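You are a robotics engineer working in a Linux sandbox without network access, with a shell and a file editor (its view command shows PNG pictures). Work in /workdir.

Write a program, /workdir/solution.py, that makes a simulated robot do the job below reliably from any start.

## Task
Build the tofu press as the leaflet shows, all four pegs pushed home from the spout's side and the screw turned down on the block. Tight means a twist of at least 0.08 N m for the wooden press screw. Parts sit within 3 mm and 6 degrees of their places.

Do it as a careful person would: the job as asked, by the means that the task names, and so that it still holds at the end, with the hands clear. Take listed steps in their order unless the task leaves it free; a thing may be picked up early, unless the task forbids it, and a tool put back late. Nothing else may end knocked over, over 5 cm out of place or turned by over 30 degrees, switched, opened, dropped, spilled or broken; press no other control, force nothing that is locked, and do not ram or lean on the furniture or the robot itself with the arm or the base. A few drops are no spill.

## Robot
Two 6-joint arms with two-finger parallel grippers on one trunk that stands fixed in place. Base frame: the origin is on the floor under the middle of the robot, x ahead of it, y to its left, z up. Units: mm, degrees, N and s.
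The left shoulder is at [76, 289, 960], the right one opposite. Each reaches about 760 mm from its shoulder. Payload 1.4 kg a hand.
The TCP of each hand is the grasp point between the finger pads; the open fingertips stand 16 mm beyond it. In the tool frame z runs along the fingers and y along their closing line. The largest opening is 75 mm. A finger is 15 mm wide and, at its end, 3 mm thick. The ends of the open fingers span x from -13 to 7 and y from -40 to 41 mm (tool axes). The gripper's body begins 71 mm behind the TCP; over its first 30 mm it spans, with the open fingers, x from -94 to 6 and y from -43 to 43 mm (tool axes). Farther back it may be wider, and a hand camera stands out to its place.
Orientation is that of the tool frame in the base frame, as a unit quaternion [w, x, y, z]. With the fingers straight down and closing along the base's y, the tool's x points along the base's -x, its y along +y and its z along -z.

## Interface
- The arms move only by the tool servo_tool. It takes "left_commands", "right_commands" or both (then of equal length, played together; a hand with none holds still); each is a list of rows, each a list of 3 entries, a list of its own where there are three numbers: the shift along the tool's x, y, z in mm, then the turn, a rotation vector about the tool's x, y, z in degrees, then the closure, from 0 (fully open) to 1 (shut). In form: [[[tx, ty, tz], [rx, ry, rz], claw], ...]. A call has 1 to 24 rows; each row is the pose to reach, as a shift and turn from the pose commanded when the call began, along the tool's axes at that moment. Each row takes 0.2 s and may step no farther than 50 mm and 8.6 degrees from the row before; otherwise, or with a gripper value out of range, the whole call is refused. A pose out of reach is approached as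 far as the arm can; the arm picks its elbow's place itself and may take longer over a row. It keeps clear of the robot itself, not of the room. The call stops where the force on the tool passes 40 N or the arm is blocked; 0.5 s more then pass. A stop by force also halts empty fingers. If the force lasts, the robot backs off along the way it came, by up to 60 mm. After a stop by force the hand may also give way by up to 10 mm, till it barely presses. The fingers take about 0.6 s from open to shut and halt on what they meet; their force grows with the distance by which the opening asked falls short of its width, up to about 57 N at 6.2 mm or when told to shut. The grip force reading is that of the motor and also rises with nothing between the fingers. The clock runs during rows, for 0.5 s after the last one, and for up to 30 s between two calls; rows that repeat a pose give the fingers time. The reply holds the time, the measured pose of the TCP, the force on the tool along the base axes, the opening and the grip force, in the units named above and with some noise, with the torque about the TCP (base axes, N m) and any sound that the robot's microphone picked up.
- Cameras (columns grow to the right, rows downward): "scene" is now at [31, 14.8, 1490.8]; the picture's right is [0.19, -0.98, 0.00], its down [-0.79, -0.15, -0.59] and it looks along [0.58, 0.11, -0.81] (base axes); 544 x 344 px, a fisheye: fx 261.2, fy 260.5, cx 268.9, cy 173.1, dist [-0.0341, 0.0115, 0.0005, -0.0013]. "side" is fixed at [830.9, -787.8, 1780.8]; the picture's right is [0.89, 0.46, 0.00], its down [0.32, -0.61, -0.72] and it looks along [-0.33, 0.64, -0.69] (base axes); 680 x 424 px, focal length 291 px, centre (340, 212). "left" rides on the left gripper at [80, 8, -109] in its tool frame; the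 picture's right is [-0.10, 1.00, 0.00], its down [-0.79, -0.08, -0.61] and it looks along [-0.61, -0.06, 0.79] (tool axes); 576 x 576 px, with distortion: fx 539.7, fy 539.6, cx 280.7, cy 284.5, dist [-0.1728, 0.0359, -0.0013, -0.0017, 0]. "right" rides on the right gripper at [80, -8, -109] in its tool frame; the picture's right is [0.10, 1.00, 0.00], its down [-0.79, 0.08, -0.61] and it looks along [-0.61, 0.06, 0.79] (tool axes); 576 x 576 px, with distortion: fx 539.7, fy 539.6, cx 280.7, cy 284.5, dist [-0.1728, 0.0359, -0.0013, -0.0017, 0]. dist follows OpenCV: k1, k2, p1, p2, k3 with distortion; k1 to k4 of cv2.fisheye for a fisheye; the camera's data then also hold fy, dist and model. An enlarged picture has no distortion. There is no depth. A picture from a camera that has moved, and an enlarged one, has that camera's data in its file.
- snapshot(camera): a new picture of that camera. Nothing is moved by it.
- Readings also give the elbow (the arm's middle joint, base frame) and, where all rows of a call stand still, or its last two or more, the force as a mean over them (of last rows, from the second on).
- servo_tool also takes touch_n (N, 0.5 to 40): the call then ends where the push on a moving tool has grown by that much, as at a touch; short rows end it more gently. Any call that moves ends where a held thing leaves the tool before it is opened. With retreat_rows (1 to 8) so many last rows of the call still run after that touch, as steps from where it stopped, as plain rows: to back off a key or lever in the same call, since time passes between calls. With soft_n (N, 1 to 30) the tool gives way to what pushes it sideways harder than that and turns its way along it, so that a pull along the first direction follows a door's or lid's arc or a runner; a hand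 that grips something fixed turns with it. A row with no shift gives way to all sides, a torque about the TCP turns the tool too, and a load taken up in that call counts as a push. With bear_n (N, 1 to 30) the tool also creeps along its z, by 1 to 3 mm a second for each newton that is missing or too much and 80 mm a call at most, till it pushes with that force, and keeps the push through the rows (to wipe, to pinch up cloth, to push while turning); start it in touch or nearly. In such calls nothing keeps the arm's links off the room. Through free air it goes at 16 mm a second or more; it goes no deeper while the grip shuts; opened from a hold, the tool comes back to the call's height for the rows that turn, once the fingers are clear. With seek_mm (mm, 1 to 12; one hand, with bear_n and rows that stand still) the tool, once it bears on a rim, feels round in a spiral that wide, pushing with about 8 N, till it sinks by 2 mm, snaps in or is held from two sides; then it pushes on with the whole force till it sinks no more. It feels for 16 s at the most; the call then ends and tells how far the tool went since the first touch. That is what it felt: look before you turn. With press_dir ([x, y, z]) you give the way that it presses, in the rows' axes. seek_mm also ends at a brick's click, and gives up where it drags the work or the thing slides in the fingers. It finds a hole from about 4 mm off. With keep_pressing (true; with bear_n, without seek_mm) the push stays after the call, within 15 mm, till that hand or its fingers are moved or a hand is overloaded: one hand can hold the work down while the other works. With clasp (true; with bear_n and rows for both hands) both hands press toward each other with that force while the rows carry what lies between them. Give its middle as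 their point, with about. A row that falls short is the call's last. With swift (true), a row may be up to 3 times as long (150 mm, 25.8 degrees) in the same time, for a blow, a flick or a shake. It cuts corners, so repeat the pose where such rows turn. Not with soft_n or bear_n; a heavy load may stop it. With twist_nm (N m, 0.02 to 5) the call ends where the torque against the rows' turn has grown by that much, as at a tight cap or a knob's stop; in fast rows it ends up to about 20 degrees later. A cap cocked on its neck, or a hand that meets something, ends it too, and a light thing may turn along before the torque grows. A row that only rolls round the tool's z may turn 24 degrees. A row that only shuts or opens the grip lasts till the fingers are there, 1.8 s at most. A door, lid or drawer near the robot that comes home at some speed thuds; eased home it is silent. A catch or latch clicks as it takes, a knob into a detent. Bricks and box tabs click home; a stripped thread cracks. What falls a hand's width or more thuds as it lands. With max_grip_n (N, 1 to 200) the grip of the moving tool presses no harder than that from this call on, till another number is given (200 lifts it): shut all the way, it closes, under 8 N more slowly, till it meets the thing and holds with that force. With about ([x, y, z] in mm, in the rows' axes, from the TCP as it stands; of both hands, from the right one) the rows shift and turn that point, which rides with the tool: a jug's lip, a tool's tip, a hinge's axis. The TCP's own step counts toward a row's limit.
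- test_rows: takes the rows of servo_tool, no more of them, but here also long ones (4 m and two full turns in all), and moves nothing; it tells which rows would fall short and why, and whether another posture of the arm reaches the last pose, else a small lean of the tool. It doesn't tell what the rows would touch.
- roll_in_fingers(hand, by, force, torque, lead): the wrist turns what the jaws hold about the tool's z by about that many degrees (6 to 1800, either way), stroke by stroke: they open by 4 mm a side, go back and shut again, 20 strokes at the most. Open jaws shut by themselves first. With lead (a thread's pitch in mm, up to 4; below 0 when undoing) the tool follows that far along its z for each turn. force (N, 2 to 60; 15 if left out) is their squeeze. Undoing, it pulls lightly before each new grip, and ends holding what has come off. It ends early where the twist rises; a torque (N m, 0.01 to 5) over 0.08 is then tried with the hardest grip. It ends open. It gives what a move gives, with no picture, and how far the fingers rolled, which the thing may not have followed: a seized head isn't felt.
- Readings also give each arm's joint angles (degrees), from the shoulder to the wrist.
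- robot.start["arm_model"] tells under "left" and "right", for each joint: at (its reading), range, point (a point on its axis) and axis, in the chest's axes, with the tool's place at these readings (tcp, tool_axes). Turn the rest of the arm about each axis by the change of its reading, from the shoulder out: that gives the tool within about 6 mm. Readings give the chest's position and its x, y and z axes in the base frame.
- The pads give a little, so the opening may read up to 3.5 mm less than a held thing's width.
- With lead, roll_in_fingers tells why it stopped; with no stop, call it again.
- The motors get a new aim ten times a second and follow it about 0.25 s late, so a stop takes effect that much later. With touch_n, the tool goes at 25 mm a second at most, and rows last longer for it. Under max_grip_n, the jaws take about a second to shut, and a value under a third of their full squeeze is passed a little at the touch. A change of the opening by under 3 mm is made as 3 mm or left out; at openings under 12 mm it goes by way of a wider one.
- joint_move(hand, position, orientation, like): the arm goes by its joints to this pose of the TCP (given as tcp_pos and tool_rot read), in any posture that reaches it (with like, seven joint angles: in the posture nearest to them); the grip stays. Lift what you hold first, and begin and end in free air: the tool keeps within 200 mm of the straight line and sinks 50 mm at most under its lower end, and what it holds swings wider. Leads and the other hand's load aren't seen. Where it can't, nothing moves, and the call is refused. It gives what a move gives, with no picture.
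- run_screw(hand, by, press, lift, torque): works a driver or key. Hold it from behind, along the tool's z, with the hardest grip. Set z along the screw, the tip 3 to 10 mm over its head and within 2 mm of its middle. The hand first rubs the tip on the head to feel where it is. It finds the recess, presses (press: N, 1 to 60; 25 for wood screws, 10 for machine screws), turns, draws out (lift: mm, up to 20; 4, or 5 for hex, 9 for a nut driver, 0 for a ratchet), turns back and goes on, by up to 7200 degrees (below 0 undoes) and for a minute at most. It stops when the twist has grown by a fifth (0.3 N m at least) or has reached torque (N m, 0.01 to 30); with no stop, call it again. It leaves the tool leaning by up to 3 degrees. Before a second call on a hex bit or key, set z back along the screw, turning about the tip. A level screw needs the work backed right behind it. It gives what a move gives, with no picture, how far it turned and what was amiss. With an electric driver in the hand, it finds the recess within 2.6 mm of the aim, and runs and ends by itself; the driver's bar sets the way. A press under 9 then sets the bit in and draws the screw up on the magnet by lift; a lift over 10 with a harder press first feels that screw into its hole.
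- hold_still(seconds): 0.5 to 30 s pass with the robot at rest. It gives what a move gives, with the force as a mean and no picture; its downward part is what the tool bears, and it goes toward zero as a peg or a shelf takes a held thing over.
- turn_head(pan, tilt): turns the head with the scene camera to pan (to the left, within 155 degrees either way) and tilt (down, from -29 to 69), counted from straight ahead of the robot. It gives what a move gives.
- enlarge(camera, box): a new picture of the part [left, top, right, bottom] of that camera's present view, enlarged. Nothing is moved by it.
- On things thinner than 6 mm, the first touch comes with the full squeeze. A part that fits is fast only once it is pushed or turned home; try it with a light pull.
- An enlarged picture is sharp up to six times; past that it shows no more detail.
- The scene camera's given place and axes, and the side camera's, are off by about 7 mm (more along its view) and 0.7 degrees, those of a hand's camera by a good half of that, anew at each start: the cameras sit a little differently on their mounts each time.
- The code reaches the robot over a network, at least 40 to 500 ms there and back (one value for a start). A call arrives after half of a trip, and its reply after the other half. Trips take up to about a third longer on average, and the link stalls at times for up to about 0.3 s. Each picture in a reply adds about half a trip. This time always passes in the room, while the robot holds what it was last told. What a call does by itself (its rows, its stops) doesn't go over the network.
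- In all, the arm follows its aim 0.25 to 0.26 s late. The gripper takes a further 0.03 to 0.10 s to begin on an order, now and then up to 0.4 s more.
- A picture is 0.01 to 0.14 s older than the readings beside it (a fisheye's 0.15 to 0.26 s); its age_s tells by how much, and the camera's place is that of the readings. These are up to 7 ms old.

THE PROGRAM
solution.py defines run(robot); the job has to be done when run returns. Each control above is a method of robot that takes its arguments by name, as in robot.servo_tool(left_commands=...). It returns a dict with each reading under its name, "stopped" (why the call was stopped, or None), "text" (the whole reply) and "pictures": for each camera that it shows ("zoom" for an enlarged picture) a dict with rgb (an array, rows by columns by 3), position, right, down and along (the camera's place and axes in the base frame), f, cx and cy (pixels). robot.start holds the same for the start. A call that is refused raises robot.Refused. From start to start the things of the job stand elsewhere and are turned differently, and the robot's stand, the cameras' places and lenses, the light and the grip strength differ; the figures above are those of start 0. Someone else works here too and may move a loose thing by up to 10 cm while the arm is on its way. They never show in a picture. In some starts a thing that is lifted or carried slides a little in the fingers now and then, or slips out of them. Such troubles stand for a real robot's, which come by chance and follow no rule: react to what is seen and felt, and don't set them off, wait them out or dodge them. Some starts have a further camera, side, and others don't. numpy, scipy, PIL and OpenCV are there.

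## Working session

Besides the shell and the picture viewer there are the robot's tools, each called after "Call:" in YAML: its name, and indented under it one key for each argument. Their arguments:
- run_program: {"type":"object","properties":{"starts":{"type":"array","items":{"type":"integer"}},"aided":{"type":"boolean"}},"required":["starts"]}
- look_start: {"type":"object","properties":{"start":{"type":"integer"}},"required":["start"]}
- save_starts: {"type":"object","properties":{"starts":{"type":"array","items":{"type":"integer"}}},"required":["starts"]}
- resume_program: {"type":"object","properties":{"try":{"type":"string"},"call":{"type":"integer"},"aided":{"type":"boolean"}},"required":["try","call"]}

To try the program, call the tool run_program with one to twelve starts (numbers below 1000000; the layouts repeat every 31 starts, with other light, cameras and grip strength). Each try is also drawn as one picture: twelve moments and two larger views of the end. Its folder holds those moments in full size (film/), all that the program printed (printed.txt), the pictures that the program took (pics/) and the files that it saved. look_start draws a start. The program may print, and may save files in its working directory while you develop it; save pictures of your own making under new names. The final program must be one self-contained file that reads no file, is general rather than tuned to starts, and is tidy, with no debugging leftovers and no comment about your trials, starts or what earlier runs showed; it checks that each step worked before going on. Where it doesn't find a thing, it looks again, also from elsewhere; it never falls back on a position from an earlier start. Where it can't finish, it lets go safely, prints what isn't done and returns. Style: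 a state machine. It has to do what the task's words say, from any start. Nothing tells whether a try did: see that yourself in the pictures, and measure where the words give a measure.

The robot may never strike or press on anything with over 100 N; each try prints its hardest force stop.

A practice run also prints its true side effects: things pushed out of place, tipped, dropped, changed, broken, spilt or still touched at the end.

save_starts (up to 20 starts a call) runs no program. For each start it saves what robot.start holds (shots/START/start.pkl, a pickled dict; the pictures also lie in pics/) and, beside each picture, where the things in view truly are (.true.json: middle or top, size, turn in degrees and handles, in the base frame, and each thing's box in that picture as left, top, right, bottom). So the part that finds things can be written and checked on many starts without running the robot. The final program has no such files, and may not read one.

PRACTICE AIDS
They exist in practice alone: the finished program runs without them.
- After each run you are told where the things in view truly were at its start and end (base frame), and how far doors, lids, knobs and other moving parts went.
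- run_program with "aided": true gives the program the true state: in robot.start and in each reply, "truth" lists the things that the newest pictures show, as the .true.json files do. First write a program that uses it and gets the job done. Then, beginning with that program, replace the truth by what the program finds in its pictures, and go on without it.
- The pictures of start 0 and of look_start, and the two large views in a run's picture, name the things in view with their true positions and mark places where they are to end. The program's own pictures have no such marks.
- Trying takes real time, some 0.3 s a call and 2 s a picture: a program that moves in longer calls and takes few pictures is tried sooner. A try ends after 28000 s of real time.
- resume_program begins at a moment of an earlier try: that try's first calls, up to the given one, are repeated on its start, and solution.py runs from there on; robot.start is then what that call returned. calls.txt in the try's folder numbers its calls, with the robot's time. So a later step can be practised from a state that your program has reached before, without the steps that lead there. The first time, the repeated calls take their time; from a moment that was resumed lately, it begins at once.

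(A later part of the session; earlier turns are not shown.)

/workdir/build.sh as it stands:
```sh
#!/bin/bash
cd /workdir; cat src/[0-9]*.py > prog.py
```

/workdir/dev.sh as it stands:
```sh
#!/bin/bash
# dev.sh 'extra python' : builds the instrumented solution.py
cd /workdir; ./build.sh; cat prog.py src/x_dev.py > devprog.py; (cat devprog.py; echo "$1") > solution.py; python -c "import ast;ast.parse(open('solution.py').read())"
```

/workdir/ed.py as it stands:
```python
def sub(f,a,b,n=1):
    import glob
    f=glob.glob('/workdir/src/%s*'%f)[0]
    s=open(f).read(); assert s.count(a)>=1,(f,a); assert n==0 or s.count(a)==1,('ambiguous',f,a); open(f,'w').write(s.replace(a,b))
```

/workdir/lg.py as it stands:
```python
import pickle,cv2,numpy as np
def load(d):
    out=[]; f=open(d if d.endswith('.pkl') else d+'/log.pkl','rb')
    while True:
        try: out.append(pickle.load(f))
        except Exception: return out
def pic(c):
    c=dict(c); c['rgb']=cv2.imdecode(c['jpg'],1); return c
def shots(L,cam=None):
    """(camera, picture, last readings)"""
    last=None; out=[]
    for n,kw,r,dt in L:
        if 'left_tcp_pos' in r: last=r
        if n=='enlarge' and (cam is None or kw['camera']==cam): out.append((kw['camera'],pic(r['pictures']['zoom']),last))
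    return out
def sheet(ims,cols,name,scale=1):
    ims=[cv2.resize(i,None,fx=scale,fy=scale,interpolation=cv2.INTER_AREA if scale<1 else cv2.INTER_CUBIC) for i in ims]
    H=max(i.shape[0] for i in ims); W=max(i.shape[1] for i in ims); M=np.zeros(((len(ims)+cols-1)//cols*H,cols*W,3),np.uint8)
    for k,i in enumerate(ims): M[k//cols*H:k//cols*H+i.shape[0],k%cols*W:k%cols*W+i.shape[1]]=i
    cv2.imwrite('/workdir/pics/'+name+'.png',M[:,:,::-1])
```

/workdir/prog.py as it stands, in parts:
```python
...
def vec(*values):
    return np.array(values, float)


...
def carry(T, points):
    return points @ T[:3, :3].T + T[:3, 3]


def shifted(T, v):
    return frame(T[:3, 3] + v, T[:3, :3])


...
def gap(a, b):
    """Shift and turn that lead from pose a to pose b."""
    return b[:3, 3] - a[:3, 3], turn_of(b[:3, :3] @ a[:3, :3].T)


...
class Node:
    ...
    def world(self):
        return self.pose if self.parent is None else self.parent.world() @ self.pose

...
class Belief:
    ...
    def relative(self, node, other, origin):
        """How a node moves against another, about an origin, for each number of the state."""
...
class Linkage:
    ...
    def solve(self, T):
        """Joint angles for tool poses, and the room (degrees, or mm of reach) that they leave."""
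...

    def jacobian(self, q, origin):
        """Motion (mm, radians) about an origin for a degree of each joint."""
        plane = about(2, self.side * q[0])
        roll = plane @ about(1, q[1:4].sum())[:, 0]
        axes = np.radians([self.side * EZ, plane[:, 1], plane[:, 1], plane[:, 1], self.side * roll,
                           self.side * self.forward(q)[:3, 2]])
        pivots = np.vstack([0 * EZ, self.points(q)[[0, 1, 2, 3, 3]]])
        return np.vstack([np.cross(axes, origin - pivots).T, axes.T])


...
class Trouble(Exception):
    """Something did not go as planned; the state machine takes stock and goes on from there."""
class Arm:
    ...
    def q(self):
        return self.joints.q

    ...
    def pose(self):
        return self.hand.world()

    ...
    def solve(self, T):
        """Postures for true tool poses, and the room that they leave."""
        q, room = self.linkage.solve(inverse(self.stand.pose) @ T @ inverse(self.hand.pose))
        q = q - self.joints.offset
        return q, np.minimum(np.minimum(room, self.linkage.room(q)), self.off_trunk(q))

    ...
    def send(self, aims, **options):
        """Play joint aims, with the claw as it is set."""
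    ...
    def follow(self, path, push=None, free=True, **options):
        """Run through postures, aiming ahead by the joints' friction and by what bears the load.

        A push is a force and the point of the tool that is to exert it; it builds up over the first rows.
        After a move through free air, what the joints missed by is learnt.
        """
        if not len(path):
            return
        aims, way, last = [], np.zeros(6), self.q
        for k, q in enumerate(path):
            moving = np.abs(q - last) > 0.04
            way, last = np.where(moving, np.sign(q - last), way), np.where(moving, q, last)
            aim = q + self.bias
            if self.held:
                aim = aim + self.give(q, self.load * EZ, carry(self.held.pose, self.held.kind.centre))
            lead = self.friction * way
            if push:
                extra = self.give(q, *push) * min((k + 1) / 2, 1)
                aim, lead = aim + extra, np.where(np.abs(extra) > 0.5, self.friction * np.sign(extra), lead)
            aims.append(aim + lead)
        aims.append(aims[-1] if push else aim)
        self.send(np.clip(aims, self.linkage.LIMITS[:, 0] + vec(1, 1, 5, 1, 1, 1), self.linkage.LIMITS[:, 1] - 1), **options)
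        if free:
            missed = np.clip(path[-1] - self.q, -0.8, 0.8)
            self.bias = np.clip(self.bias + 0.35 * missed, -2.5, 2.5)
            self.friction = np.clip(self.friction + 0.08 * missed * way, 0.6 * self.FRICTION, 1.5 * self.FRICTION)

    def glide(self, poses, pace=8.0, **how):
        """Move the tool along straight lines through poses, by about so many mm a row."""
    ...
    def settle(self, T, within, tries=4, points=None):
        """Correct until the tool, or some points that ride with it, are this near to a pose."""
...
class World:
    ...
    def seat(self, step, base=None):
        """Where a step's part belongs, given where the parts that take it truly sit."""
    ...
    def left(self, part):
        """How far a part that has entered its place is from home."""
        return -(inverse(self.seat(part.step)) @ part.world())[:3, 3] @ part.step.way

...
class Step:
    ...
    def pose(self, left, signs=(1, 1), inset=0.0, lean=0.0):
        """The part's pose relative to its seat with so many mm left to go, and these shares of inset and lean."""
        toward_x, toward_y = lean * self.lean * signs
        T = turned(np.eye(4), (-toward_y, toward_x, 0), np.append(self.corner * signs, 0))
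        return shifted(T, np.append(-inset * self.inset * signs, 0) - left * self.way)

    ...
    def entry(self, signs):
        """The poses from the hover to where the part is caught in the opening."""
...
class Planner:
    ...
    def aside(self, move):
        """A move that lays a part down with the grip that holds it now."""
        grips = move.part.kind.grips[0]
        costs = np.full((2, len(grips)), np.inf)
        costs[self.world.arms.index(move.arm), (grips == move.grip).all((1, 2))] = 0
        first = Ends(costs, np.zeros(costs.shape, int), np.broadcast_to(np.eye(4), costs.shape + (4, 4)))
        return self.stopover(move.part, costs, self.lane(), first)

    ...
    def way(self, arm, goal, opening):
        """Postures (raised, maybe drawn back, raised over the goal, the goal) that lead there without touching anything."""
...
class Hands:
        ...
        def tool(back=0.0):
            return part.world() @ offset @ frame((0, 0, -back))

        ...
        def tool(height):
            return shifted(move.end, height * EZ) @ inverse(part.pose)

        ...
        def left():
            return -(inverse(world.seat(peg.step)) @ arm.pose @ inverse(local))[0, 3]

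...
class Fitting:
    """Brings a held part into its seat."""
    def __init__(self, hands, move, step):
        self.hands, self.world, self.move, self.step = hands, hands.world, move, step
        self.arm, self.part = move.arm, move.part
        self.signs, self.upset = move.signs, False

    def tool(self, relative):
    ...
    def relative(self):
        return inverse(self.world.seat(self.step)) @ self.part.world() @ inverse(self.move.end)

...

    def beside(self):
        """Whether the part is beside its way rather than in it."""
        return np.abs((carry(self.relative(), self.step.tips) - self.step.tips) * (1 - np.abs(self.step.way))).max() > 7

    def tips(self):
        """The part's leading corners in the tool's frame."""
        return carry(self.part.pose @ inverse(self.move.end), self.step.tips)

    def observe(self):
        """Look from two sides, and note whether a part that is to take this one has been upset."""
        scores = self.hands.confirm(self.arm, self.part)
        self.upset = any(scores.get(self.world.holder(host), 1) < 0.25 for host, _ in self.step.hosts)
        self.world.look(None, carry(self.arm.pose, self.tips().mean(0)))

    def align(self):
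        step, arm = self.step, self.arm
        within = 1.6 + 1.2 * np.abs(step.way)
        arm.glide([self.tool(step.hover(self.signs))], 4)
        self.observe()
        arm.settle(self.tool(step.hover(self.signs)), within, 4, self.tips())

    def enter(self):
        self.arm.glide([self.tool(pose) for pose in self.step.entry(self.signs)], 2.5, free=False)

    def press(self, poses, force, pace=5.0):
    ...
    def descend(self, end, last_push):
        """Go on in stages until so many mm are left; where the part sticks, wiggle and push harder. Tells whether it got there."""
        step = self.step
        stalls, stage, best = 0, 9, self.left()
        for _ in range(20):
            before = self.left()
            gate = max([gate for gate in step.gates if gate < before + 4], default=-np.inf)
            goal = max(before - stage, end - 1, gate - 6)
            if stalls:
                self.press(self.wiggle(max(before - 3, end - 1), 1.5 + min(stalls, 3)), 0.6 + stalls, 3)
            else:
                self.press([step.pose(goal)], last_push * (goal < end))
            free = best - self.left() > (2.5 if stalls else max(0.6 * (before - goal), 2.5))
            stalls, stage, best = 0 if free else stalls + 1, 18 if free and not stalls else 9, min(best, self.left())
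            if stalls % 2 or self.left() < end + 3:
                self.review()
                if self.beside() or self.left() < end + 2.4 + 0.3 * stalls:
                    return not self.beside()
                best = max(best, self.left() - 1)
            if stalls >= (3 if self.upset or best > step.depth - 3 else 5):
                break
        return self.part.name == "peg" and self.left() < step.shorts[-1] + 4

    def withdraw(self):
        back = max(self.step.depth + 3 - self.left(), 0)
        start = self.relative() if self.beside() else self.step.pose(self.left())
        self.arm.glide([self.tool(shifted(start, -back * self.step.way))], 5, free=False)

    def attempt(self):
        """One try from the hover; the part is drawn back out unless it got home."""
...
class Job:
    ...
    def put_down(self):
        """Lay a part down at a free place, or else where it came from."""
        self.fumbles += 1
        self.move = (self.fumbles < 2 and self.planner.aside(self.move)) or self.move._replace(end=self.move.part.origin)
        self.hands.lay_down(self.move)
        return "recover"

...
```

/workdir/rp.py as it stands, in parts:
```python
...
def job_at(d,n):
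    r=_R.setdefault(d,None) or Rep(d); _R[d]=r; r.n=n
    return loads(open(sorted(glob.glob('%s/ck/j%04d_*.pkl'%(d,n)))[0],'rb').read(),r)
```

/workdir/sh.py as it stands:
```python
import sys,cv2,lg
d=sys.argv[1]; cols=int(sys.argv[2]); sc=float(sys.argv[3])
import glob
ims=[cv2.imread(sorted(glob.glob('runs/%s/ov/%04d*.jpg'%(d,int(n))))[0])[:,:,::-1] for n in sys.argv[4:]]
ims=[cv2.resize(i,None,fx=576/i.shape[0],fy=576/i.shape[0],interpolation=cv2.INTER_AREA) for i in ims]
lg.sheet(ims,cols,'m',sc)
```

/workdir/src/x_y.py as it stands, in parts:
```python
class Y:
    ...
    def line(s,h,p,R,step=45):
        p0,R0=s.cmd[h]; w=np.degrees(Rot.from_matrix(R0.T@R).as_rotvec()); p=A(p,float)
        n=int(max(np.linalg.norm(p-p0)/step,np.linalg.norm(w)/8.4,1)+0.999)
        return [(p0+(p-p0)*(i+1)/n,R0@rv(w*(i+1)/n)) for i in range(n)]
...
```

View /workdir/pics/m.png

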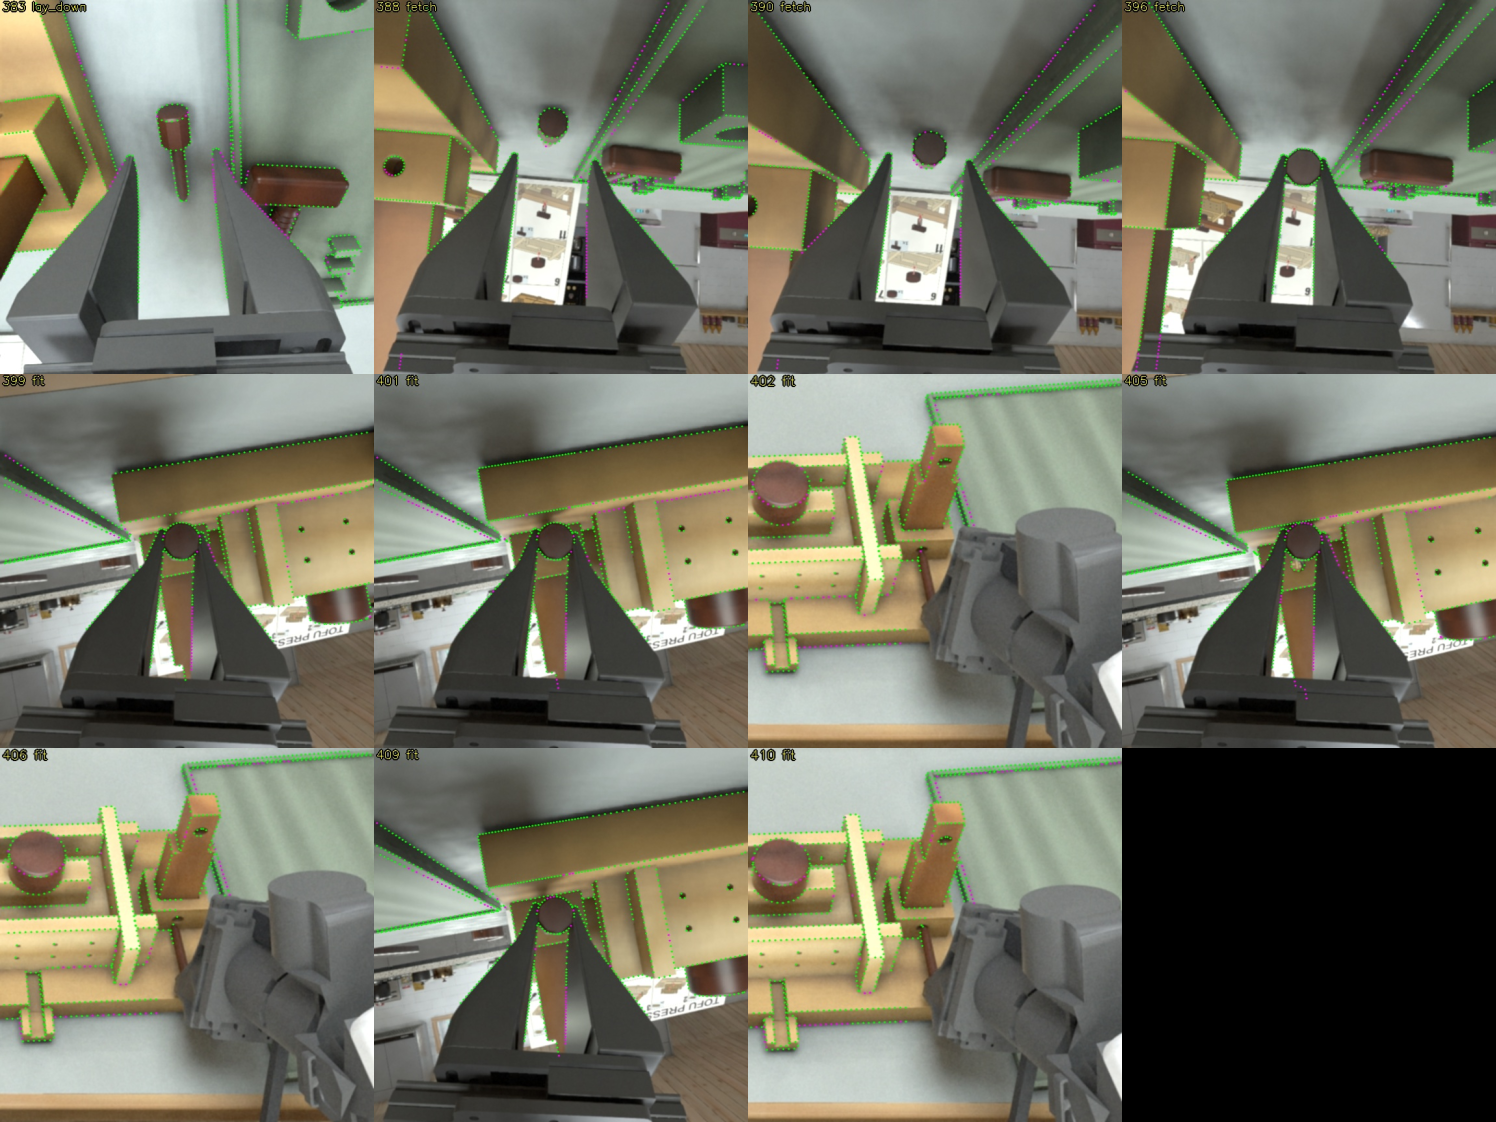

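```bash
cd /workdir; awk '$1>=170 && $1<=215' runs/023_start28/dev.txt | grep -E 'PRESS|OBSERVE|WITHDRAW|SEATED' | cut -c1-120 | head -40; echo; awk '$1>=165 && $1<=197' runs/023_start27/dev.txt | grep -E 'PRESS|OBSERVE|WITHDRAW|SEATED' | cut -c1-120; python sh.py 023_start28 4 0.65 $(awk '$1>=180 && $1<=196 && $3=="look" {print $1}' runs/023_start28/dev.txt | head -8)
```

```text
 171  289.8   OBSERVE rel [ 0.6 -4.1 66.1] [-11.9   0.    0. ] tips [ 0.6 -4.2 64.8]
 173  295.8   PRESS rel [-1.  -0.8 41.6] [ 0.3 -0.2 -0.2] tips [-1.  -1.1 41.8]
 174  297.1   PRESS rel [-0.1  1.1 32.4] [-0.   0.3  0.1] tips [-0.1  1.1 32.1]
 176  297.1   OBSERVE rel [ 0.8 -0.4 32.4] [-0.2 -2.  -0. ] tips [ 0.8 -0.5 34.9]
 177  300.4   PRESS rel [ 1.   1.1 26.8] [-1.  -0.8 -0.3] tips [ 1.1  0.8 27.7]
 178  303.1   PRESS rel [-2.4 -0.4 25. ] [-0.3 -0.8  0.1] tips [-2.4 -0.3 26. ]
 179  304.6   PRESS rel [-1.1  1.9 19.2] [-0.7 -0.6  0.1] tips [-1.1  2.1 19.9]
 180  305.9   PRESS rel [-0.6 -0.9 10.2] [ 0.1 -0.  -0.2] tips [-0.6 -1.1 10.3]
 181  307.4   PRESS rel [0.6 1.3 3.4] [0.1 0.1 0.3] tips [0.6 1.7 3.3]
 182  308.4   PRESS rel [-0.8 -1.1  3.4] [ 0.1 -0.  -0.2] tips [-0.7 -1.3  3.5]
 184  308.4   OBSERVE rel [ 0.7 -0.1  4.2] [-0.1 -0.   0.2] tips [0.7 0.2 4.3]
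 185  312.3   PRESS rel [ 0.9 -0.9  3.4] [ 0.5 -0.4 -0.1] tips [ 0.9 -1.   4. ]
 186  315.6   PRESS rel [ 0.8 -0.7  2.5] [ 0.6 -0.5  0. ] tips [ 0.8 -0.7  3.2]
 188  315.6   OBSERVE rel [1.9 0.3 2.2] [ 0.4 -0.9 -0.2] tips [1.9 0.  3.4]
 189  321.4   PRESS rel [ 0.2 -0.2  2. ] [ 0.7 -0.3  0.1] tips [ 0.2 -0.1  2.4]
 191  321.4   OBSERVE rel [1.9 0.4 2.2] [ 0.5 -1.3 -0.1] tips [1.9 0.2 3.9]
 192  327.1   PRESS rel [ 0.  -0.1  2. ] [ 0.6 -0.2 -0. ] tips [ 0.  -0.2  2.4]
 194  327.1   OBSERVE rel [2.1 0.3 2.2] [ 0.5 -1.5 -0.1] tips [2.1 0.1 4. ]
 195  331.6   WITHDRAW rel [ 1.4 -1.8 66.6] [-0.2 -0.6 -0.2] tips [ 1.5 -2.  67.3]
 198  333.5   OBSERVE rel [-1.5 -3.  62.1] [-11.3   0.5  -0.1] tips [-1.5 -3.3 60.3]
 201  340.4   PRESS rel [ 0.1 -2.2 48.2] [-0.5 -0.1 -0.1] tips [ 0.1 -2.4 48.3]
 202  341.9   PRESS rel [-0.5  0.7 34.5] [-0.1  0.2 -0. ] tips [-0.5  0.6 34.2]
 204  341.9   OBSERVE rel [-0.1 -0.1 34.7] [-0.1  0.4  0.1] tips [-0.1 -0.  34.2]
 205  345.1   PRESS rel [-1.2  0.5 26. ] [-0.1 -0.8 -0.5] tips [-1.1 -0.1 27. ]
 206  347.8   PRESS rel [ 0.3  2.6 25.2] [-0.6 -0.1  0.5] tips [ 0.2  3.2 25.3]
 207  349.2   PRESS rel [-1.6  0.4 18.8] [-0.6 -0.4 -0.4] tips [-1.5 -0.  19.2]
 208  350.5   PRESS rel [-1.3 -0.2 11.7] [-0.2 -0.1 -0.1] tips [-1.3 -0.3 11.8]
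 209  352.0   PRESS rel [0.1 2.2 2.2] [ 0.  -0.   0.3] tips [0.1 2.6 2.3]
 211  352.0   OBSERVE rel [-0.9  0.3  3. ] [0.1 0.5 0.3] tips [-0.9  0.7  2.3]
 212  353.8   PRESS rel [ 0.1 -1.1  2.7] [-0.2 -0.4 -0.2] tips [ 0.1 -1.3  3.2]
 214  353.8   OBSERVE rel [0.5 0.1 1.9] [-0.  -0.1 -0.2] tips [ 0.6 -0.1  2. ]

 165  316.1   PRESS rel [ 0.1  0.2 41.4] [0.  0.2 0.2] tips [ 0.   0.4 41.2]
 166  317.6   PRESS rel [-1.7 -0.7 32. ] [ 0.  -0.1 -0.3] tips [-1.6 -1.  32.2]
 168  317.6   OBSERVE rel [ 1.5  0.3 31.5] [-0.1 -0.9 -0.2] tips [ 1.5 -0.  32.6]
 169  321.3   PRESS rel [-4.3  0.2 22.2] [-0.4 -0.2  0. ] tips [-4.3  0.3 22.5]
 170  322.7   PRESS rel [-1.5  2.6 16.7] [-0.3 -0.2  0.2] tips [-1.5  2.9 17. ]
 171  324.1   PRESS rel [-1.2  1.2  8.2] [ 0.5  0.2 -0.2] tips [-1.2  1.   8.1]
 172  325.5   PRESS rel [1.2 0.1 1.6] [ 0.3 -0.6  0.4] tips [1.1 0.7 2.3]
 174  325.5   OBSERVE rel [ 1.3 -1.2  3.3] [-0.1 -0.6  0.3] tips [ 1.3 -0.8  4. ]
 175  327.9   PRESS rel [ 1.3 -0.6  2.9] [ 0.  -0.7  0.2] tips [ 1.3 -0.4  3.7]
 177  327.9   OBSERVE rel [ 0.9 -0.4  5.3] [-0.4 -2.2  0.1] tips [ 0.8 -0.3  8. ]
 178  332.5   PRESS rel [ 0.7 -1.2  6.1] [ 0.5 -0.9  0.4] tips [ 0.6 -0.7  7.3]
 179  336.3   PRESS rel [-0.1 -1.5  5.7] [ 0.5 -0.8  0.3] tips [-0.1 -1.1  6.7]
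 181  336.3   OBSERVE rel [-1.   0.6  4. ] [0.5 1.1 0.4] tips [-1.   1.1  2.7]
 182  343.3   PRESS rel [-1.5  0.5  1.2] [ 1.4 -0.3  0.4] tips [-1.5  1.   1.8]
 184  343.3   OBSERVE rel [-1.   1.3  2.3] [ 1.2 -0.7  0.2] tips [-1.   1.6  3.2]
 185  345.9   PRESS rel [1.2 2.  3.7] [ 0.7 -0.9  0.4] tips [1.2 2.6 4.9]
 187  345.9   OBSERVE rel [-0.9  1.3  2.5] [ 0.8 -0.9  0.4] tips [-0.9  1.7  3.7]
 188  350.5   PRESS rel [-1.5  0.4  2.1] [ 0.9 -0.3  0.3] tips [-1.5  0.7  2.6]
 190  350.5   OBSERVE rel [-1.3  0.8  2.9] [ 0.6 -0.4  0.4] tips [-1.3  1.3  3.5]
 191  356.1   PRESS rel [-1.7  0.3  1.7] [ 0.9 -0.7  0.2] tips [-1.7  0.5  2.6]
 193  356.1   OBSERVE rel [-1.6  0.9  2.1] [ 0.8 -0.6  0.3] tips [-1.7  1.2  3. ]
 197  362.4 SEATED end board [-0.3  0.5  0.9] [ 0.5  0.  -0.1]
```

View /workdir/pics/m.png

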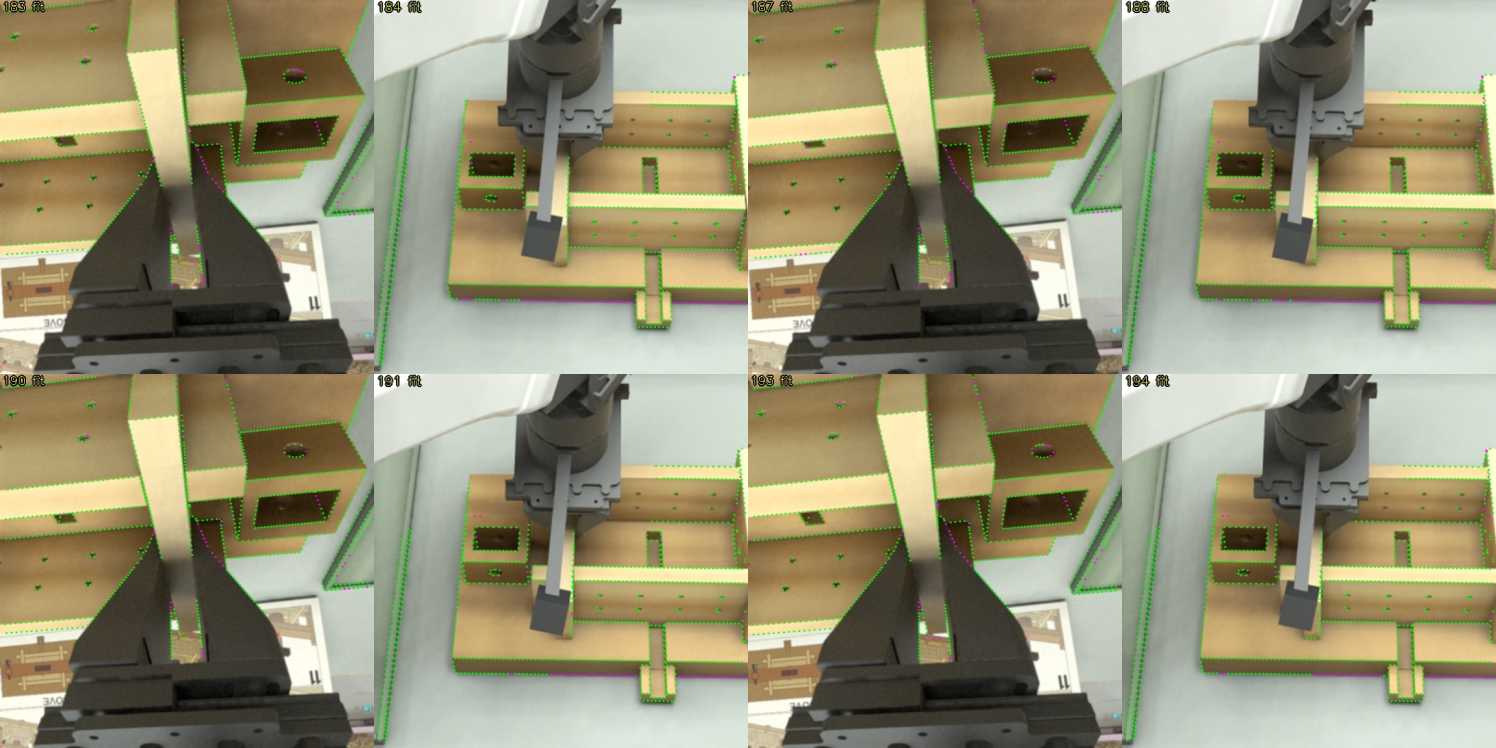

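```bash
cd /workdir; grep -E 'survey' runs/023_start2[158]/dev.txt | cut -c1-220;  grep -B14 -A1 'TROUBLE: the right hand has missed' runs/023_start25/dev.txt | cut -c1-190; grep -B14 -A1 'TROUBLE: the screw' runs/023_start21/dev.txt | cut -c1-190
```

```text
runs/023_start21/dev.txt:   8    7.8   survey 20s missing [] moved []
runs/023_start21/dev.txt: 252  500.5   survey 4s missing [] moved [('block', array([-55.9, -14.7,   0.1]))]
runs/023_start21/dev.txt: 447  880.1   survey 4s missing [] moved []
runs/023_start21/dev.txt: 619 1196.9   survey 5s missing [] moved [('left tray', array([-12.1,  -0.4,   0.1])), ('right tray', array([ 0.7, -4.2, -0. ])), ('screw', array([41. , -3.8,  0.1]))]
runs/023_start25/dev.txt:   8   10.1   survey 15s missing [] moved []
runs/023_start25/dev.txt: 337  632.9   survey 4s missing [] moved [('upright', array([-69.5,  -5.2,   0. ]))]
runs/023_start25/dev.txt: 431  809.5   survey 4s missing [] moved [('peg', array([ 0.9,  7. , -0.2]))]
runs/023_start28/dev.txt:   8    6.7   survey 16s missing [] moved []
runs/023_start28/dev.txt:  41   86.1   survey 3s missing [] moved []
 411  768.3 PLAN peg right cost 7.4 w16 [304.  199.3 767.3] [-0.   0.3 -1. ] step None None 0
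 411  768.3 FETCH
 412  779.2     move r 7 err [ 1.3 -0.9 -0.6] [ 0.2 -0.2  0.1]  bias [ 0.  -0.1  0.1 -0.   0.1  0. ] F [-0.4 -0.4  0.8]  w 54.2
 413  784.4     move r 21 err [-0.2 -0.9 -1.4] [-0.4  0.1 -0. ]  bias [ 0.  -0.2  0.2 -0.2  0.   0.1] F [-0.1  0.6 -0.9]  w 26.2
 414  784.4   look right 0.2s left:82 screw:42 peg:71 peg:80 peg:79 peg:69 hand [-0.3 -0.9 -1.6][-0.2 -0.2  0.2] | 
 415  787.0     move r 5 err [-1.6 -0.8 -3.5] [-0.3  0.   0.3]  bias [-0.  -0.3  0.1 -0.1  0.   0.1] F [0.4 0.5 0. ]  w 26.2
 416  787.0   look right 0.2s left:83 peg:70 peg:79 peg:87 peg:59 hand [ 1.2 -0.8 -0.4][-0.1 -0.1 -0.2] | 
 417  789.2     move r 2 err [ 0.3 -0.7 -1. ] [-0.2  0.1 -0.1]  bias [ 0.  -0.3  0.2 -0.2 -0.   0.1] F [ 1.   0.4 -0.3]  w 26.2
 418  790.5     move r 2 err [1.6 2.1 4.9] [ 0.5 -0.2 -0.2]  bias [ 0.  -0.2  0.3 -0.2  0.   0.1] F [2.1 3.2 0.1]  w 26.2
 419  792.1     move r 3 err [1.3 1.6 5.8] [ 0.4 -0.3  0. ]  bias [ 0.  -0.1  0.4 -0.3  0.   0.1] F [-0.9 -2.4  0.1]  w 26.2
 420  793.3     move r 1 err [-1.3 -2.7 -5.5] [-0.6  0.4  0. ]  bias [ 0.  -0.2  0.3 -0.3  0.   0.1] F [ 0.7  0.6 -0.9]  w 26.2
 421  794.6     move r 2 err [-0.2  0.2 -0.8] [-0.  -0.   0.1]  bias [ 0.  -0.2  0.3 -0.3  0.   0.1] F [ 2.1  2.7 -0.9]  w 26.2
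 422  795.9   jaws (0,) -> 0.0 hand [0.8 3.9 7.3][ 1.  -0.1  0.1]
 423  797.0   jaws (np.float64(26.0),) -> 26.0 hand [-0.1 -0.4 -0.3][-0.2 -0.   0. ]
 423  797.0 TROUBLE: the right hand has missed the peg
 423  797.0 TROUBLE
 601 1166.9     move l 5 err [ 0.9 -0.1 -1. ] [-0.2 -0.1 -0. ]  bias [ 0.  -0.1  0.2 -0.2  0.   0. ] F [ 0.5 -0.4  0.5]  w 47.8
 602 1170.6     move l 13 err [-9.   0.6 -3.1] [ 0.4  1.9 -0.1] push [-0.8  0.1  0. ] bias [ 0.  -0.1  0.2 -0.2  0.   0. ] F [ 1.8  0.3 -0.2]  w 47.8
 603 1173.0     move l 7 err [ 1.3  0.4 -0.5] [ 0.  -0.2 -0.1]  bias [ 0.  -0.1  0.2 -0.1  0.   0.1] F [ 2.  -1.6  0.5]  w 47.8
 604 1173.0   look left 0.7s left:80 base:67 screw:36 hand [2.2 0.4 0.7][ 0.1 -0.   0.2] | screw[21.4 -1.2 -0.7][-0.7  2.   3.9]
 604 1173.0 CHOOSE
 604 1173.0 RAKE
 605 1176.5     move l 3 err [-2.9 -0.7 -0.9] [-0.2  0.3 -0.5]  bias [ 0.  -0.  -0.  -0.   0.2  0.2] F [-2.8  1.   0.3]  w 47.8
 606 1176.5   look left 0.9s left:80 base:66 screw:46 hand [0.7 0.1 0.2][ 0.1 -0.   0.2] | screw[ 2.5 -2.6  1.4][ 1.7 -2.4 -5.1]
 607 1179.5     move l 3 err [-1.4  1.  -1.3] [-0.   0.4  0.6]  bias [ 0.1 -0.1 -0.1 -0.1  0.1  0. ] F [-1.8 -0.3  0.5]  w 47.8
 608 1181.4     move l 4 err [-0.6  0.8 -0.9] [0.1 0.2 0.1]  bias [ 0.1 -0.1 -0.1 -0.1  0.1  0. ] F [-0.7  0.5 -0.7]  w 47.8
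 609 1183.7     move l 6 err [-1.7  0.3  0.9] [ 0.4 -0.1  0.2] push [-0.8  0.1  0. ] bias [ 0.1 -0.1 -0.1 -0.1  0.1  0. ] F [ 3.1  0.5 -0.1]  w 47.8
 610 1186.3     move l 7 err [ 1.2 -0.2  0.5] [-0.2 -0.4  0.1]  bias [ 0.1 -0.1 -0.1  0.   0.1  0. ] F [ 0.4 -0.2 -0.2]  w 47.8
 611 1186.3   look left 1.0s left!38 base!12 hand [ 0.3 -0.1  0.2][0. 0. 0.] | 
 612 1186.3   look head 0.9s left!27 base:72 beam:81 uprig:78 screw!17  | 
 612 1186.3 TROUBLE: the screw is not where it was expected
 612 1186.3 TROUBLE
```

```bash
cd /workdir; cat ed.py; cat > e_o.py <<'E'
from ed import sub
sub('40','''        aims.append(aims[-1] if push else aim)
        self.send(np.clip(aims, self.linkage.LIMITS[:, 0] + vec(1, 1, 5, 1, 1, 1), self.linkage.LIMITS[:, 1] - 1), **options)
''','''        self.send(self.linkage.feasible(np.array(aims + [aims[-1] if push else aim])), **options)
''')
sub('40','''    def jacobian(self, q, origin):''','''    def feasible(self, q):
        """The nearest postures within the limits; an elbow that is too straight is bent with the hand kept on its line."""
        bend = np.maximum(self.KINK + 5 - q[..., 2:3], 0)
        return np.clip(q + bend * vec(0, -0.5, 1, -0.5, 0, 0), self.LIMITS[:, 0] + 1, self.LIMITS[:, 1] - 1)

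    def jacobian(self, q, origin):''')
sub('70','''        self.signs, self.upset = move.signs, False
''','''        self.signs, self.upset, self.lead = move.signs, False, np.zeros(3)
''')
sub('70','''    def beside(self):
        """Whether the part is beside its way rather than in it."""
        return np.abs((carry(self.relative(), self.step.tips) - self.step.tips) * (1 - np.abs(self.step.way))).max() > 7
''','''    def strayed(self):
        """How far the part's leading corners are to the side of their way."""
        return (carry(self.relative(), self.step.tips) - self.step.tips) * (1 - np.abs(self.step.way))

    def beside(self):
        """Whether the part is beside its way rather than in it."""
        return np.abs(self.strayed()).max() > 7
''')
sub('70','''        step, arm = self.step, self.arm
        within = 1.6 + 1.2 * np.abs(step.way)
        arm.glide([self.tool(step.hover(self.signs))], 4)
        self.observe()
        arm.settle(self.tool(step.hover(self.signs)), within, 4, self.tips())

    def enter(self):
        self.arm.glide([self.tool(pose) for pose in self.step.entry(self.signs)], 2.5, free=False)
''','''        """Hover before the opening, and check that the arm reaches the seat with the part as it is now held."""
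        step, arm, hover = self.step, self.arm, shifted(self.step.hover(self.signs), self.lead)
        arm.glide([self.tool(hover)], 4)
        self.observe()
        if arm.solve(self.tool(step.pose(self.move.short)))[1] < 2 - self.hands.planner.daring:
            raise Trouble(f"the {self.part.name} has shifted in the fingers")
        arm.settle(self.tool(hover), 1.6 + 1.2 * np.abs(step.way), 4, self.tips())

    def enter(self):
        self.arm.glide([self.tool(shifted(pose, self.lead)) for pose in self.step.entry(self.signs)], 2.5, free=False)
''')
sub('70','''self.left() < end + 2.4 + 0.3 * stalls:''','''self.left() < end + 2.4 + (1.1 if step.crossing else 0.3) * stalls:''')
sub('70','''    def withdraw(self):
        back = max(self.step.depth + 3 - self.left(), 0)
''','''    def withdraw(self):
        """Draw the part back out. A tip that has slid off to one side will start from the other."""
        if self.beside() and not self.step.lean.any():
            self.lead = np.clip(self.lead - 0.25 * self.strayed().mean(0), -4, 4)
        back = max(self.step.depth + 3 - self.left(), 0)
''')
sub('80','''        """Lay a part down at a free place, or else where it came from."""
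        self.fumbles += 1
        self.move = (self.fumbles < 2 and self.planner.aside(self.move)) or self.move._replace(end=self.move.part.origin)
''','''        """Lay a part down at a free place or where it came from; there first, if something else has been moved."""
        self.fumbles += 1
        anywhere = self.fumbles == 1 + self.world.changed
        self.move = (anywhere and self.planner.aside(self.move)) or self.move._replace(end=self.move.part.origin)
''')
E
python e_o.py; ./build.sh; sed -n 80,153p src/x_dev.py
```

```text
def sub(f,a,b,n=1):
    import glob
    f=glob.glob('/workdir/src/%s*'%f)[0]
    s=open(f).read(); assert s.count(a)>=1,(f,a); assert n==0 or s.count(a)==1,('ambiguous',f,a); open(f,'w').write(s.replace(a,b))
    @_wrap(World, 'study')
    def _(old, w, tiles):
        r = w.robot; open('ck/s%04d.pkl' % r.n, 'wb').write(dumps(w, r)); before = {p: p.middle for p in w.known()}; t = time.process_time()
        old(w, tiles); t = time.process_time() - t
        r.say('  survey %.0fs missing' % t, [p.name for p in w.parts if not p.known], 'moved', [(p.name, p.middle - before[p]) for p in before if length(p.middle - before[p]) > 3])
        cv2.imwrite('ov/%04d_s.jpg' % r.n, overlay(Survey(w, tiles).picture, w.known(), [c for a in w.arms for c in a.covers])[:, :, ::-1])
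    @_wrap(Arm, 'follow')
    def _(old, a, path, push=None, free=True, **k):
        if not len(path): return
        try: old(a, path, push, free, **k)
        finally: a.world.robot.say('    move', a.name[0], len(path), 'err %s %s' % gap(a.forward(path[-1]), a.pose), 'push %s' % push[0] if push else '', 'bias', a.bias, 'F', vec(*a.world.robot.last.get(a.name + '_force', ())), 'Tz %s' % a.world.robot.last.get(a.name + '_ft_torque', [0] * 3)[2] if a.world.robot.job.state in ('tighten', 'wind') else '', 'w', a.width)
    @_wrap(Arm, 'jaws')
    def _(old, a, *x, **k):
        p = a.pose; old(a, *x, **k); a.world.robot.say('  jaws', x, '->', a.width, 'hand %s%s' % gap(p, a.pose))
    for name in ('align', 'enter', 'press', 'observe', 'withdraw', 'cross'):
        @_wrap(Fitting, name)
        def _(old, f, *a, name=name, **k):
            out = old(f, *a, **k); f.world.robot.say('  ' + name.upper(), _rel(f)); return out
    @_wrap(Job, 'advance')
    def _(old, job):
        r = job.world.robot; open('ck/j%04d_%s.pkl' % (r.n, job.state), 'wb').write(dumps(job, r)); r.say(job.state.upper()); was, n = job.state, job.troubles
        old(job); m = job.move
        if was in ('inspect', 'wind', 'tighten'):
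            w = job.world; sc = w.holder(STEPS[-1])
            r.say('STATE', 'pegs', vec(*[w.left(p) for p in w.parts if p.name == 'peg' and p.step]), 'room %.1f' % w.headroom() if sc else '', 'tight', job.tight)
        if job.troubles > n: r.say('TROUBLE')
        if was == 'choose' and job.state == 'fetch':
            T = m.part.world() @ m.start @ m.grip
            r.say('PLAN', m.part.name, m.arm.name, 'cost %.1f w%d' % (m.cost, m.width), T[:3, 3], T[:3, 2], 'step', STEPS.index(job.step) if job.step in STEPS else None, m.signs, m.short)
        if was == 'tighten' and m:
            S = inverse(job.world.base.world()) @ m.part.world(); r.say('STROKE', m.arm.name, 'w%d sweep %d' % (m.width, m.end), S[:3, 3], turn_of(S))
        if was == 'fit' and job.troubles == n:
            r.say('SEATED', m.part.name, *gap(job.world.base.world() @ job.step.place @ m.end, m.part.world()))
    for name in [n for n, f in vars(Job).items() if callable(f) and n not in ('advance', 'run', '__init__', 'proud', 'chosen', 'report', 'allowance')]:
        @_wrap(Job, name)
        def _(old, job):
            try: return old(job)
            except (ValueError, IndexError, cv2.error): job.world.robot.say('TROUBLE: BUG', traceback.format_exc()); raise
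    @_wrap(Arm, 'follow')
    def _(old, a, path, *x, **k):
        r = a.world.robot
        if a.held and r.job.state in ('fit', 'lay_down') and getattr(r, 'fresh', False) and len(path):
            r.fresh = False; r.lifts = getattr(r, 'lifts', 0) + 1
            if DROP(r):
                old(a, path[:2 + r.lifts % 3]); r.say('TROUBLE: TEST DROP', a.held.name, a.held.middle); a.jaws(min(a.width + 25, 75)); a.send([a.aim] * 3); a.jaws(0)
                raise Trouble('test drop')
        return old(a, path, *x, **k)
    @_wrap(Hands, 'lift')
    def _(old, h, *a):
        old(h, *a); h.world.robot.fresh = True
    old_init = Trouble.__init__
    def init(s, *a): old_init(s, *a); _LOG[0].say('TROUBLE:', *a)
    Trouble.__init__ = init
_LOG = []
STOP = lambda job: False
AFTER = lambda job: None
RESUME = None
DROP = lambda r: False
def run(robot):
    instrument()
    if RESUME:
        import glob
        key = robot.start.get('clock')
        path = RESUME if isinstance(RESUME, str) else min(RESUME.items(), key=lambda kv: abs(kv[0] - key))[1]
        r = Logged(robot, int(os.path.basename(path)[1:5])); job = loads(open(path, 'rb').read(), r)
    else:
        r = Logged(robot); job = Job(r)
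    _LOG.append(r); r.job = job
    try:
        while job.state and not STOP(job): job.advance()
        job.report(); AFTER(job)
    except Exception:
        r.say(traceback.format_exc()); print(traceback.format_exc()[-400:])
    print('steps', sum(p.step is not None for p in job.world.parts), 'troubles', job.troubles, 'calls', r.n, 'clock', r.clock, 'cpu %.0f' % time.process_time())
```

```bash
cd /workdir; grep -h -B1 ' WITHDRAW' runs/01[7-9]_*/dev.txt runs/02*/dev.txt | grep ' move ' | sed 's/.*err \(\[[^]]*\]\).*/\1/' | python -c "
import sys,numpy as np
v=np.array([[float(x) for x in l.strip()[1:-1].split()] for l in sys.stdin]); n=np.linalg.norm(v,axis=1); print(len(v)); print(v[np.argsort(-n)[:14]])"; cat ft.sh
```

```text
76
[[ -2.5   5.4 -28.6]
 [ -0.3   5.5 -26.6]
 [ -0.2   3.2 -21.1]
 [  1.3  -3.8 -11. ]
 [  2.   -2.    9. ]
 [  0.8  -1.3   8.5]
 [  1.8  -1.4   8.3]
 [  2.   -1.3   8.1]
 [  0.8  -2.8   7.2]
 [  1.   -1.2   7.6]
 [ -2.1   1.1  -6.5]
 [  0.8  -0.7   6.7]
 [  1.5  -4.2  -3.4]
 [  5.4   1.4   0.3]]
#!/bin/bash
./build.sh; export OMP_NUM_THREADS=1; timeout -s INT 500 python -u fake.py 1 3 6 7 8 9 > o1.txt 2>&1 & timeout -s INT 500 python -u fake.py 10 11 13 15 16 4 >o2.txt 2>&1; wait
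cat o1.txt o2.txt | awk '/cost +[0-5]\./ && !/(upright|peg|board).*ASIDE/ {next} /RAKE right upright|Not done: screw not tight/ {next} {print}' | cut -c1-150
```

```bash
cd /workdir; ./ft.sh | tail -30
```

```text
 4.5s peg        left  cost 11.1 w16 from [349. 249. 766.] z[-0.  0. -1.] room 56 to [333. 540. 759.] z[ 0. -0. -1.] room 48 ASIDE
 0.8s peg        left  cost  8.4 w16 from [324. 536. 756.] z[ 0.7  0.2 -0.7] room 28 to [ 421. -181.  792.] z[ 0.8 -0.  -0.6] room 23 short 0
stroke right 57 90 [ 0.5 -0.4 -0.8] 0.3s
cpu 26 sim 800 looks 180
=== start 11
 0.9s peg        right cost  6.5 w16 from [343. 204. 762.] z[ 0.3  0.2 -0.9] room 31 to [ 430. -213.  789.] z[ 0.3  0.7 -0.7] room 43 short 12
 3.1s screw      right cost  7.7 w57 from [266. 140. 754.] z[-0.2  0.1 -1. ] room 20 to [ 377. -629.  754.] z[-0.1 -0.1 -1. ] room 36 ASIDE
stroke right 57 90 [ 0.4 -0.5 -0.8] 0.3s
cpu 22 sim 842 looks 184
=== start 13
 2.1s upright    right cost  3.5 w34 from [ 567. -299.  764.] z[ 0.   0.5 -0.9] room 22 to [ 397. -550.  803.] z[ 0.7  0.6 -0.5] room 29 ASIDE
 1.2s peg        left  cost  8.7 w16 from [409. 387. 762.] z[ 0.8 -0.  -0.6] room 24 to [ 420. -177.  792.] z[ 0.8 -0.  -0.6] room 29 short 0
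stroke right 57 90 [ 0.5 -0.4 -0.8] 0.3s
cpu 19 sim 845 looks 182
=== start 15
 1.7s peg        left  cost  7.3 w16 from [403. 434. 754.] z[ 0.6  0.  -0.8] room 35 to [423. -98. 784.] z[ 0.6 -0.  -0.8] room 57 short 12
 2.1s screw      left  cost  6.8 w57 from [462. 542. 747.] z[ 0. -0. -1.] room 23 to [420. 526. 748.] z[-0. -0. -1.] room 43 ASIDE
stroke right 57 90 [ 0.7 -0.4 -0.6] 0.5s
cpu 23 sim 826 looks 182
=== start 16
 4.5s peg        left  cost 11.1 w16 from [340. 395. 773.] z[-0. -0. -1.] room 55 to [356. 464. 765.] z[ 0. -0. -1.] room 51 ASIDE
 0.9s peg        left  cost  8.5 w16 from [346. 464. 762.] z[ 0.7 -0.  -0.7] room 25 to [ 423. -179.  798.] z[ 0.8  0.  -0.6] room 23 short 0
stroke right 57 90 [ 0.5 -0.4 -0.8] 0.6s
cpu 23 sim 790 looks 180
=== start 4
 2.8s grate      right cost  6.7 w14 from [ 377. -106.  751.] z[ 0.  0. -1.] room 49 to [ 404. -532.  751.] z[ 0.  0. -1.] room 43 ASIDE
 2.7s screw      left  cost  6.8 w57 from [440.  62. 751.] z[-0.  0. -1.] room 33 to [387. 586. 752.] z[ 0.  0. -1.] room 25 ASIDE
 1.3s peg        left  cost  7.3 w16 from [386. 439. 758.] z[ 0.6 -0.  -0.8] room 33 to [417. -93. 788.] z[ 0.6 -0.  -0.8] room 58 short 12
stroke right 57 90 [ 0.6 -0.3 -0.8] 0.3s
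cpu 25 sim 852 looks 185
```

```bash
cd /workdir; cat rp.py; ls runs/023_start30/ck | sed -n 1,200p | tr '\n' ' ' | cut -c1-1500
```

```text
# replay helper: rp.load(dir, n) -> world, arm, args, kwargs, with a robot that hands out the logged pictures
import devprog, pickle, glob
from devprog import *
import lg
class Rep:
    class Refused(Exception): pass
    def __init__(s,d):
        s.L={e[2]['n']:e for e in lg.load(d)}; s.n=0
        st=min(s.L); s.start=dict(s.L[st][2])
    def enlarge(s,**k):
        s.n+=1; return dict(pictures=dict(zoom=lg.pic(s.L[s.n][2]['pictures']['zoom'])))
_R={}
def look_at(d,n):
    r=_R.setdefault(d,None) or Rep(d); _R[d]=r; r.n=n-1
    return loads(open('%s/ck/l%04d.pkl'%(d,n),'rb').read(),r)
def job_at(d,n):
    r=_R.setdefault(d,None) or Rep(d); _R[d]=r; r.n=n
    return loads(open(sorted(glob.glob('%s/ck/j%04d_*.pkl'%(d,n)))[0],'rb').read(),r)
j0000_start.pkl j0008_calibrate.pkl j0022_choose.pkl j0022_fetch.pkl j0032_lay_down.pkl j0041_choose.pkl j0041_fetch.pkl j0051_lay_down.pkl j0061_choose.pkl j0061_fetch.pkl j0071_drag.pkl j0076_choose.pkl j0076_fetch.pkl j0086_fit.pkl j0101_choose.pkl j0101_fetch.pkl j0111_fit.pkl j0125_choose.pkl j0125_fetch.pkl j0135_lay_down.pkl j0143_choose.pkl j0143_fetch.pkl j0152_fit.pkl j0195_put_down.pkl j0195_recover.pkl j0205_recover.pkl j0212_inspect.pkl j0214_choose.pkl j0214_search.pkl j0215_recover.pkl j0219_inspect.pkl j0221_choose.pkl j0221_search.pkl j0222_recover.pkl j0226_inspect.pkl j0228_choose.pkl j0228_search.pkl j0229_recover.pkl j0233_inspect.pkl j0235_choose.pkl j0235_search.pkl j0236_recover.pkl j0240_inspect.pkl j0242_choose.pkl j0242_search.pkl j0243_recover.pkl j0247_inspect.pkl j0249_choose.pkl j0249_search.pkl j0250_recover.pkl j0254_inspect.pkl j0256_choose.pkl j0256_search.pkl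 j0257_recover.pkl j0261_inspect.pkl j0263_choose.pkl j0263_search.pkl l0010.pkl l0012.pkl l0014.pkl l0018.pkl l0020.pkl l0022.pkl l0026.pkl l0028.pkl l0032.pkl l0035.pkl l0041.pkl l0045.pkl l0047.pkl l0051.pkl l0055.pkl l0061.pkl l0065.pkl l0067.pkl l0076.pkl l0079.pkl l0081.pkl l0086.pkl l0088.pkl l0090.pkl l0091.pkl l0096.pkl l0097.pkl l0101.pkl l0104.pkl l0106.pkl l0111.pkl l0113.pkl l0115.pkl l0116.pkl l0120.pkl l0121.pkl l0125.pkl l0129.pkl l0131.pkl l0135.pkl l0137.pkl l0143.pkl l0145.pkl l0147.pkl l0151.pkl l0152.pkl l0155.pkl l0157.pkl l0158.pkl l0161.pkl l0162.pkl l0165.pkl l0
```

```bash
cd /workdir; ./dev.sh 'STOP = lambda job: job.troubles >= 9 or job.world.robot.clock > 3200'; cat > j3.py <<'E'
from rp import *
for d,n in (('023_start30',152),('023_start28',132),('023_start26',131),('020_start71',122),('023_start27',155)):
    job=job_at('runs/'+d,n); f=Fitting(job.hands,job.move,job.step); m=job.move; a=m.arm
    planned=job.world.seat(job.step)@m.end@m.grip
    print(d,'planned room',a.solve(planned)[1],'actual',a.solve(f.tool(job.step.pose(0)))[1],gap(planned,f.tool(job.step.pose(0))))
E
python j3.py
```

```text
023_start30 planned room 26.498795416581686 actual 8.975217590398302 (array([ 0.4,  0. , 17.5]), array([ 0.2,  6.2, -0.1]))
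023_start28 planned room 23.118173499952604 actual 22.623372419746318 (array([ 0.3, -0.1, -1. ]), array([-0.1,  0.3, -0.1]))
023_start26 planned room 23.797784321015797 actual 23.611639975246533 (array([-0.2, -0.1,  0.6]), array([-0.1,  0.2,  0. ]))
020_start71 planned room 18.23842204249138 actual 17.376898459198685 (array([-0. , -0.1, -1. ]), array([0.2, 0. , 0.2]))
023_start27 planned room 26.210641247334422 actual 24.379248873487768 (array([ 0.6, -0.1,  1.4]), array([-0.1,  0.4,  0.2]))
```

```bash
cd /workdir; cat > j3.py <<'E'
from rp import *
for d,n in (('023_start30',152),('023_start28',132),('023_start26',131),('020_start71',122),('023_start27',155)):
    job=job_at('runs/'+d,n); f=Fitting(job.hands,job.move,job.step); m=job.move; a=m.arm; s=job.step
    route=[s.hover(m.signs)]+s.entry(m.signs)+[s.pose(30),s.pose(0)]
    print(d,'planned',a.solve(np.array([job.world.seat(s)@T@m.end@m.grip for T in route]))[1],'actual',a.solve(np.array([f.tool(T) for T in route]))[1], a.solve(np.array([f.tool(T) for T in route]))[0][5])
E
python j3.py
```

```text
023_start30 planned [45.1 45.1 45.4 42.1 27.2 19.9 23.4 26.5] actual [37.1 38.6 43.6 24.4  7.1 -1.   3.9  9. ] [ 56.5  75.6  13.7  53.3 134.   37.6]
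023_start28 planned [49.7 50.8 53.1 37.3 20.4 12.6 17.8 23.1] actual [49.2 50.5 52.8 36.8 20.  12.2 17.3 22.6] [ 51.8  63.   38.   52.6 118.4  44.4]
023_start26 planned [50.1 51.7 54.  37.7 20.9 13.1 18.3 23.8] actual [49.9 51.6 54.  37.5 20.6 12.8 18.1 23.6] [ 50.1  62.9  39.4  56.2 118.6  44.5]
020_start71 planned [46.2 47.8 52.  33.2 15.8  7.7 12.9 18.2] actual [45.3 46.9 51.6 32.4 15.   6.9 12.1 17.4] [ 52.1  66.2  32.4  58.3 121.5  43.8]
023_start27 planned [52.  52.7 55.  41.2 24.9 17.2 21.7 26.2] actual [51.1 51.8 54.2 39.3 22.9 15.2 19.8 24.4] [ 52.4  63.2  41.2  41.7 123.7  44.2]
```

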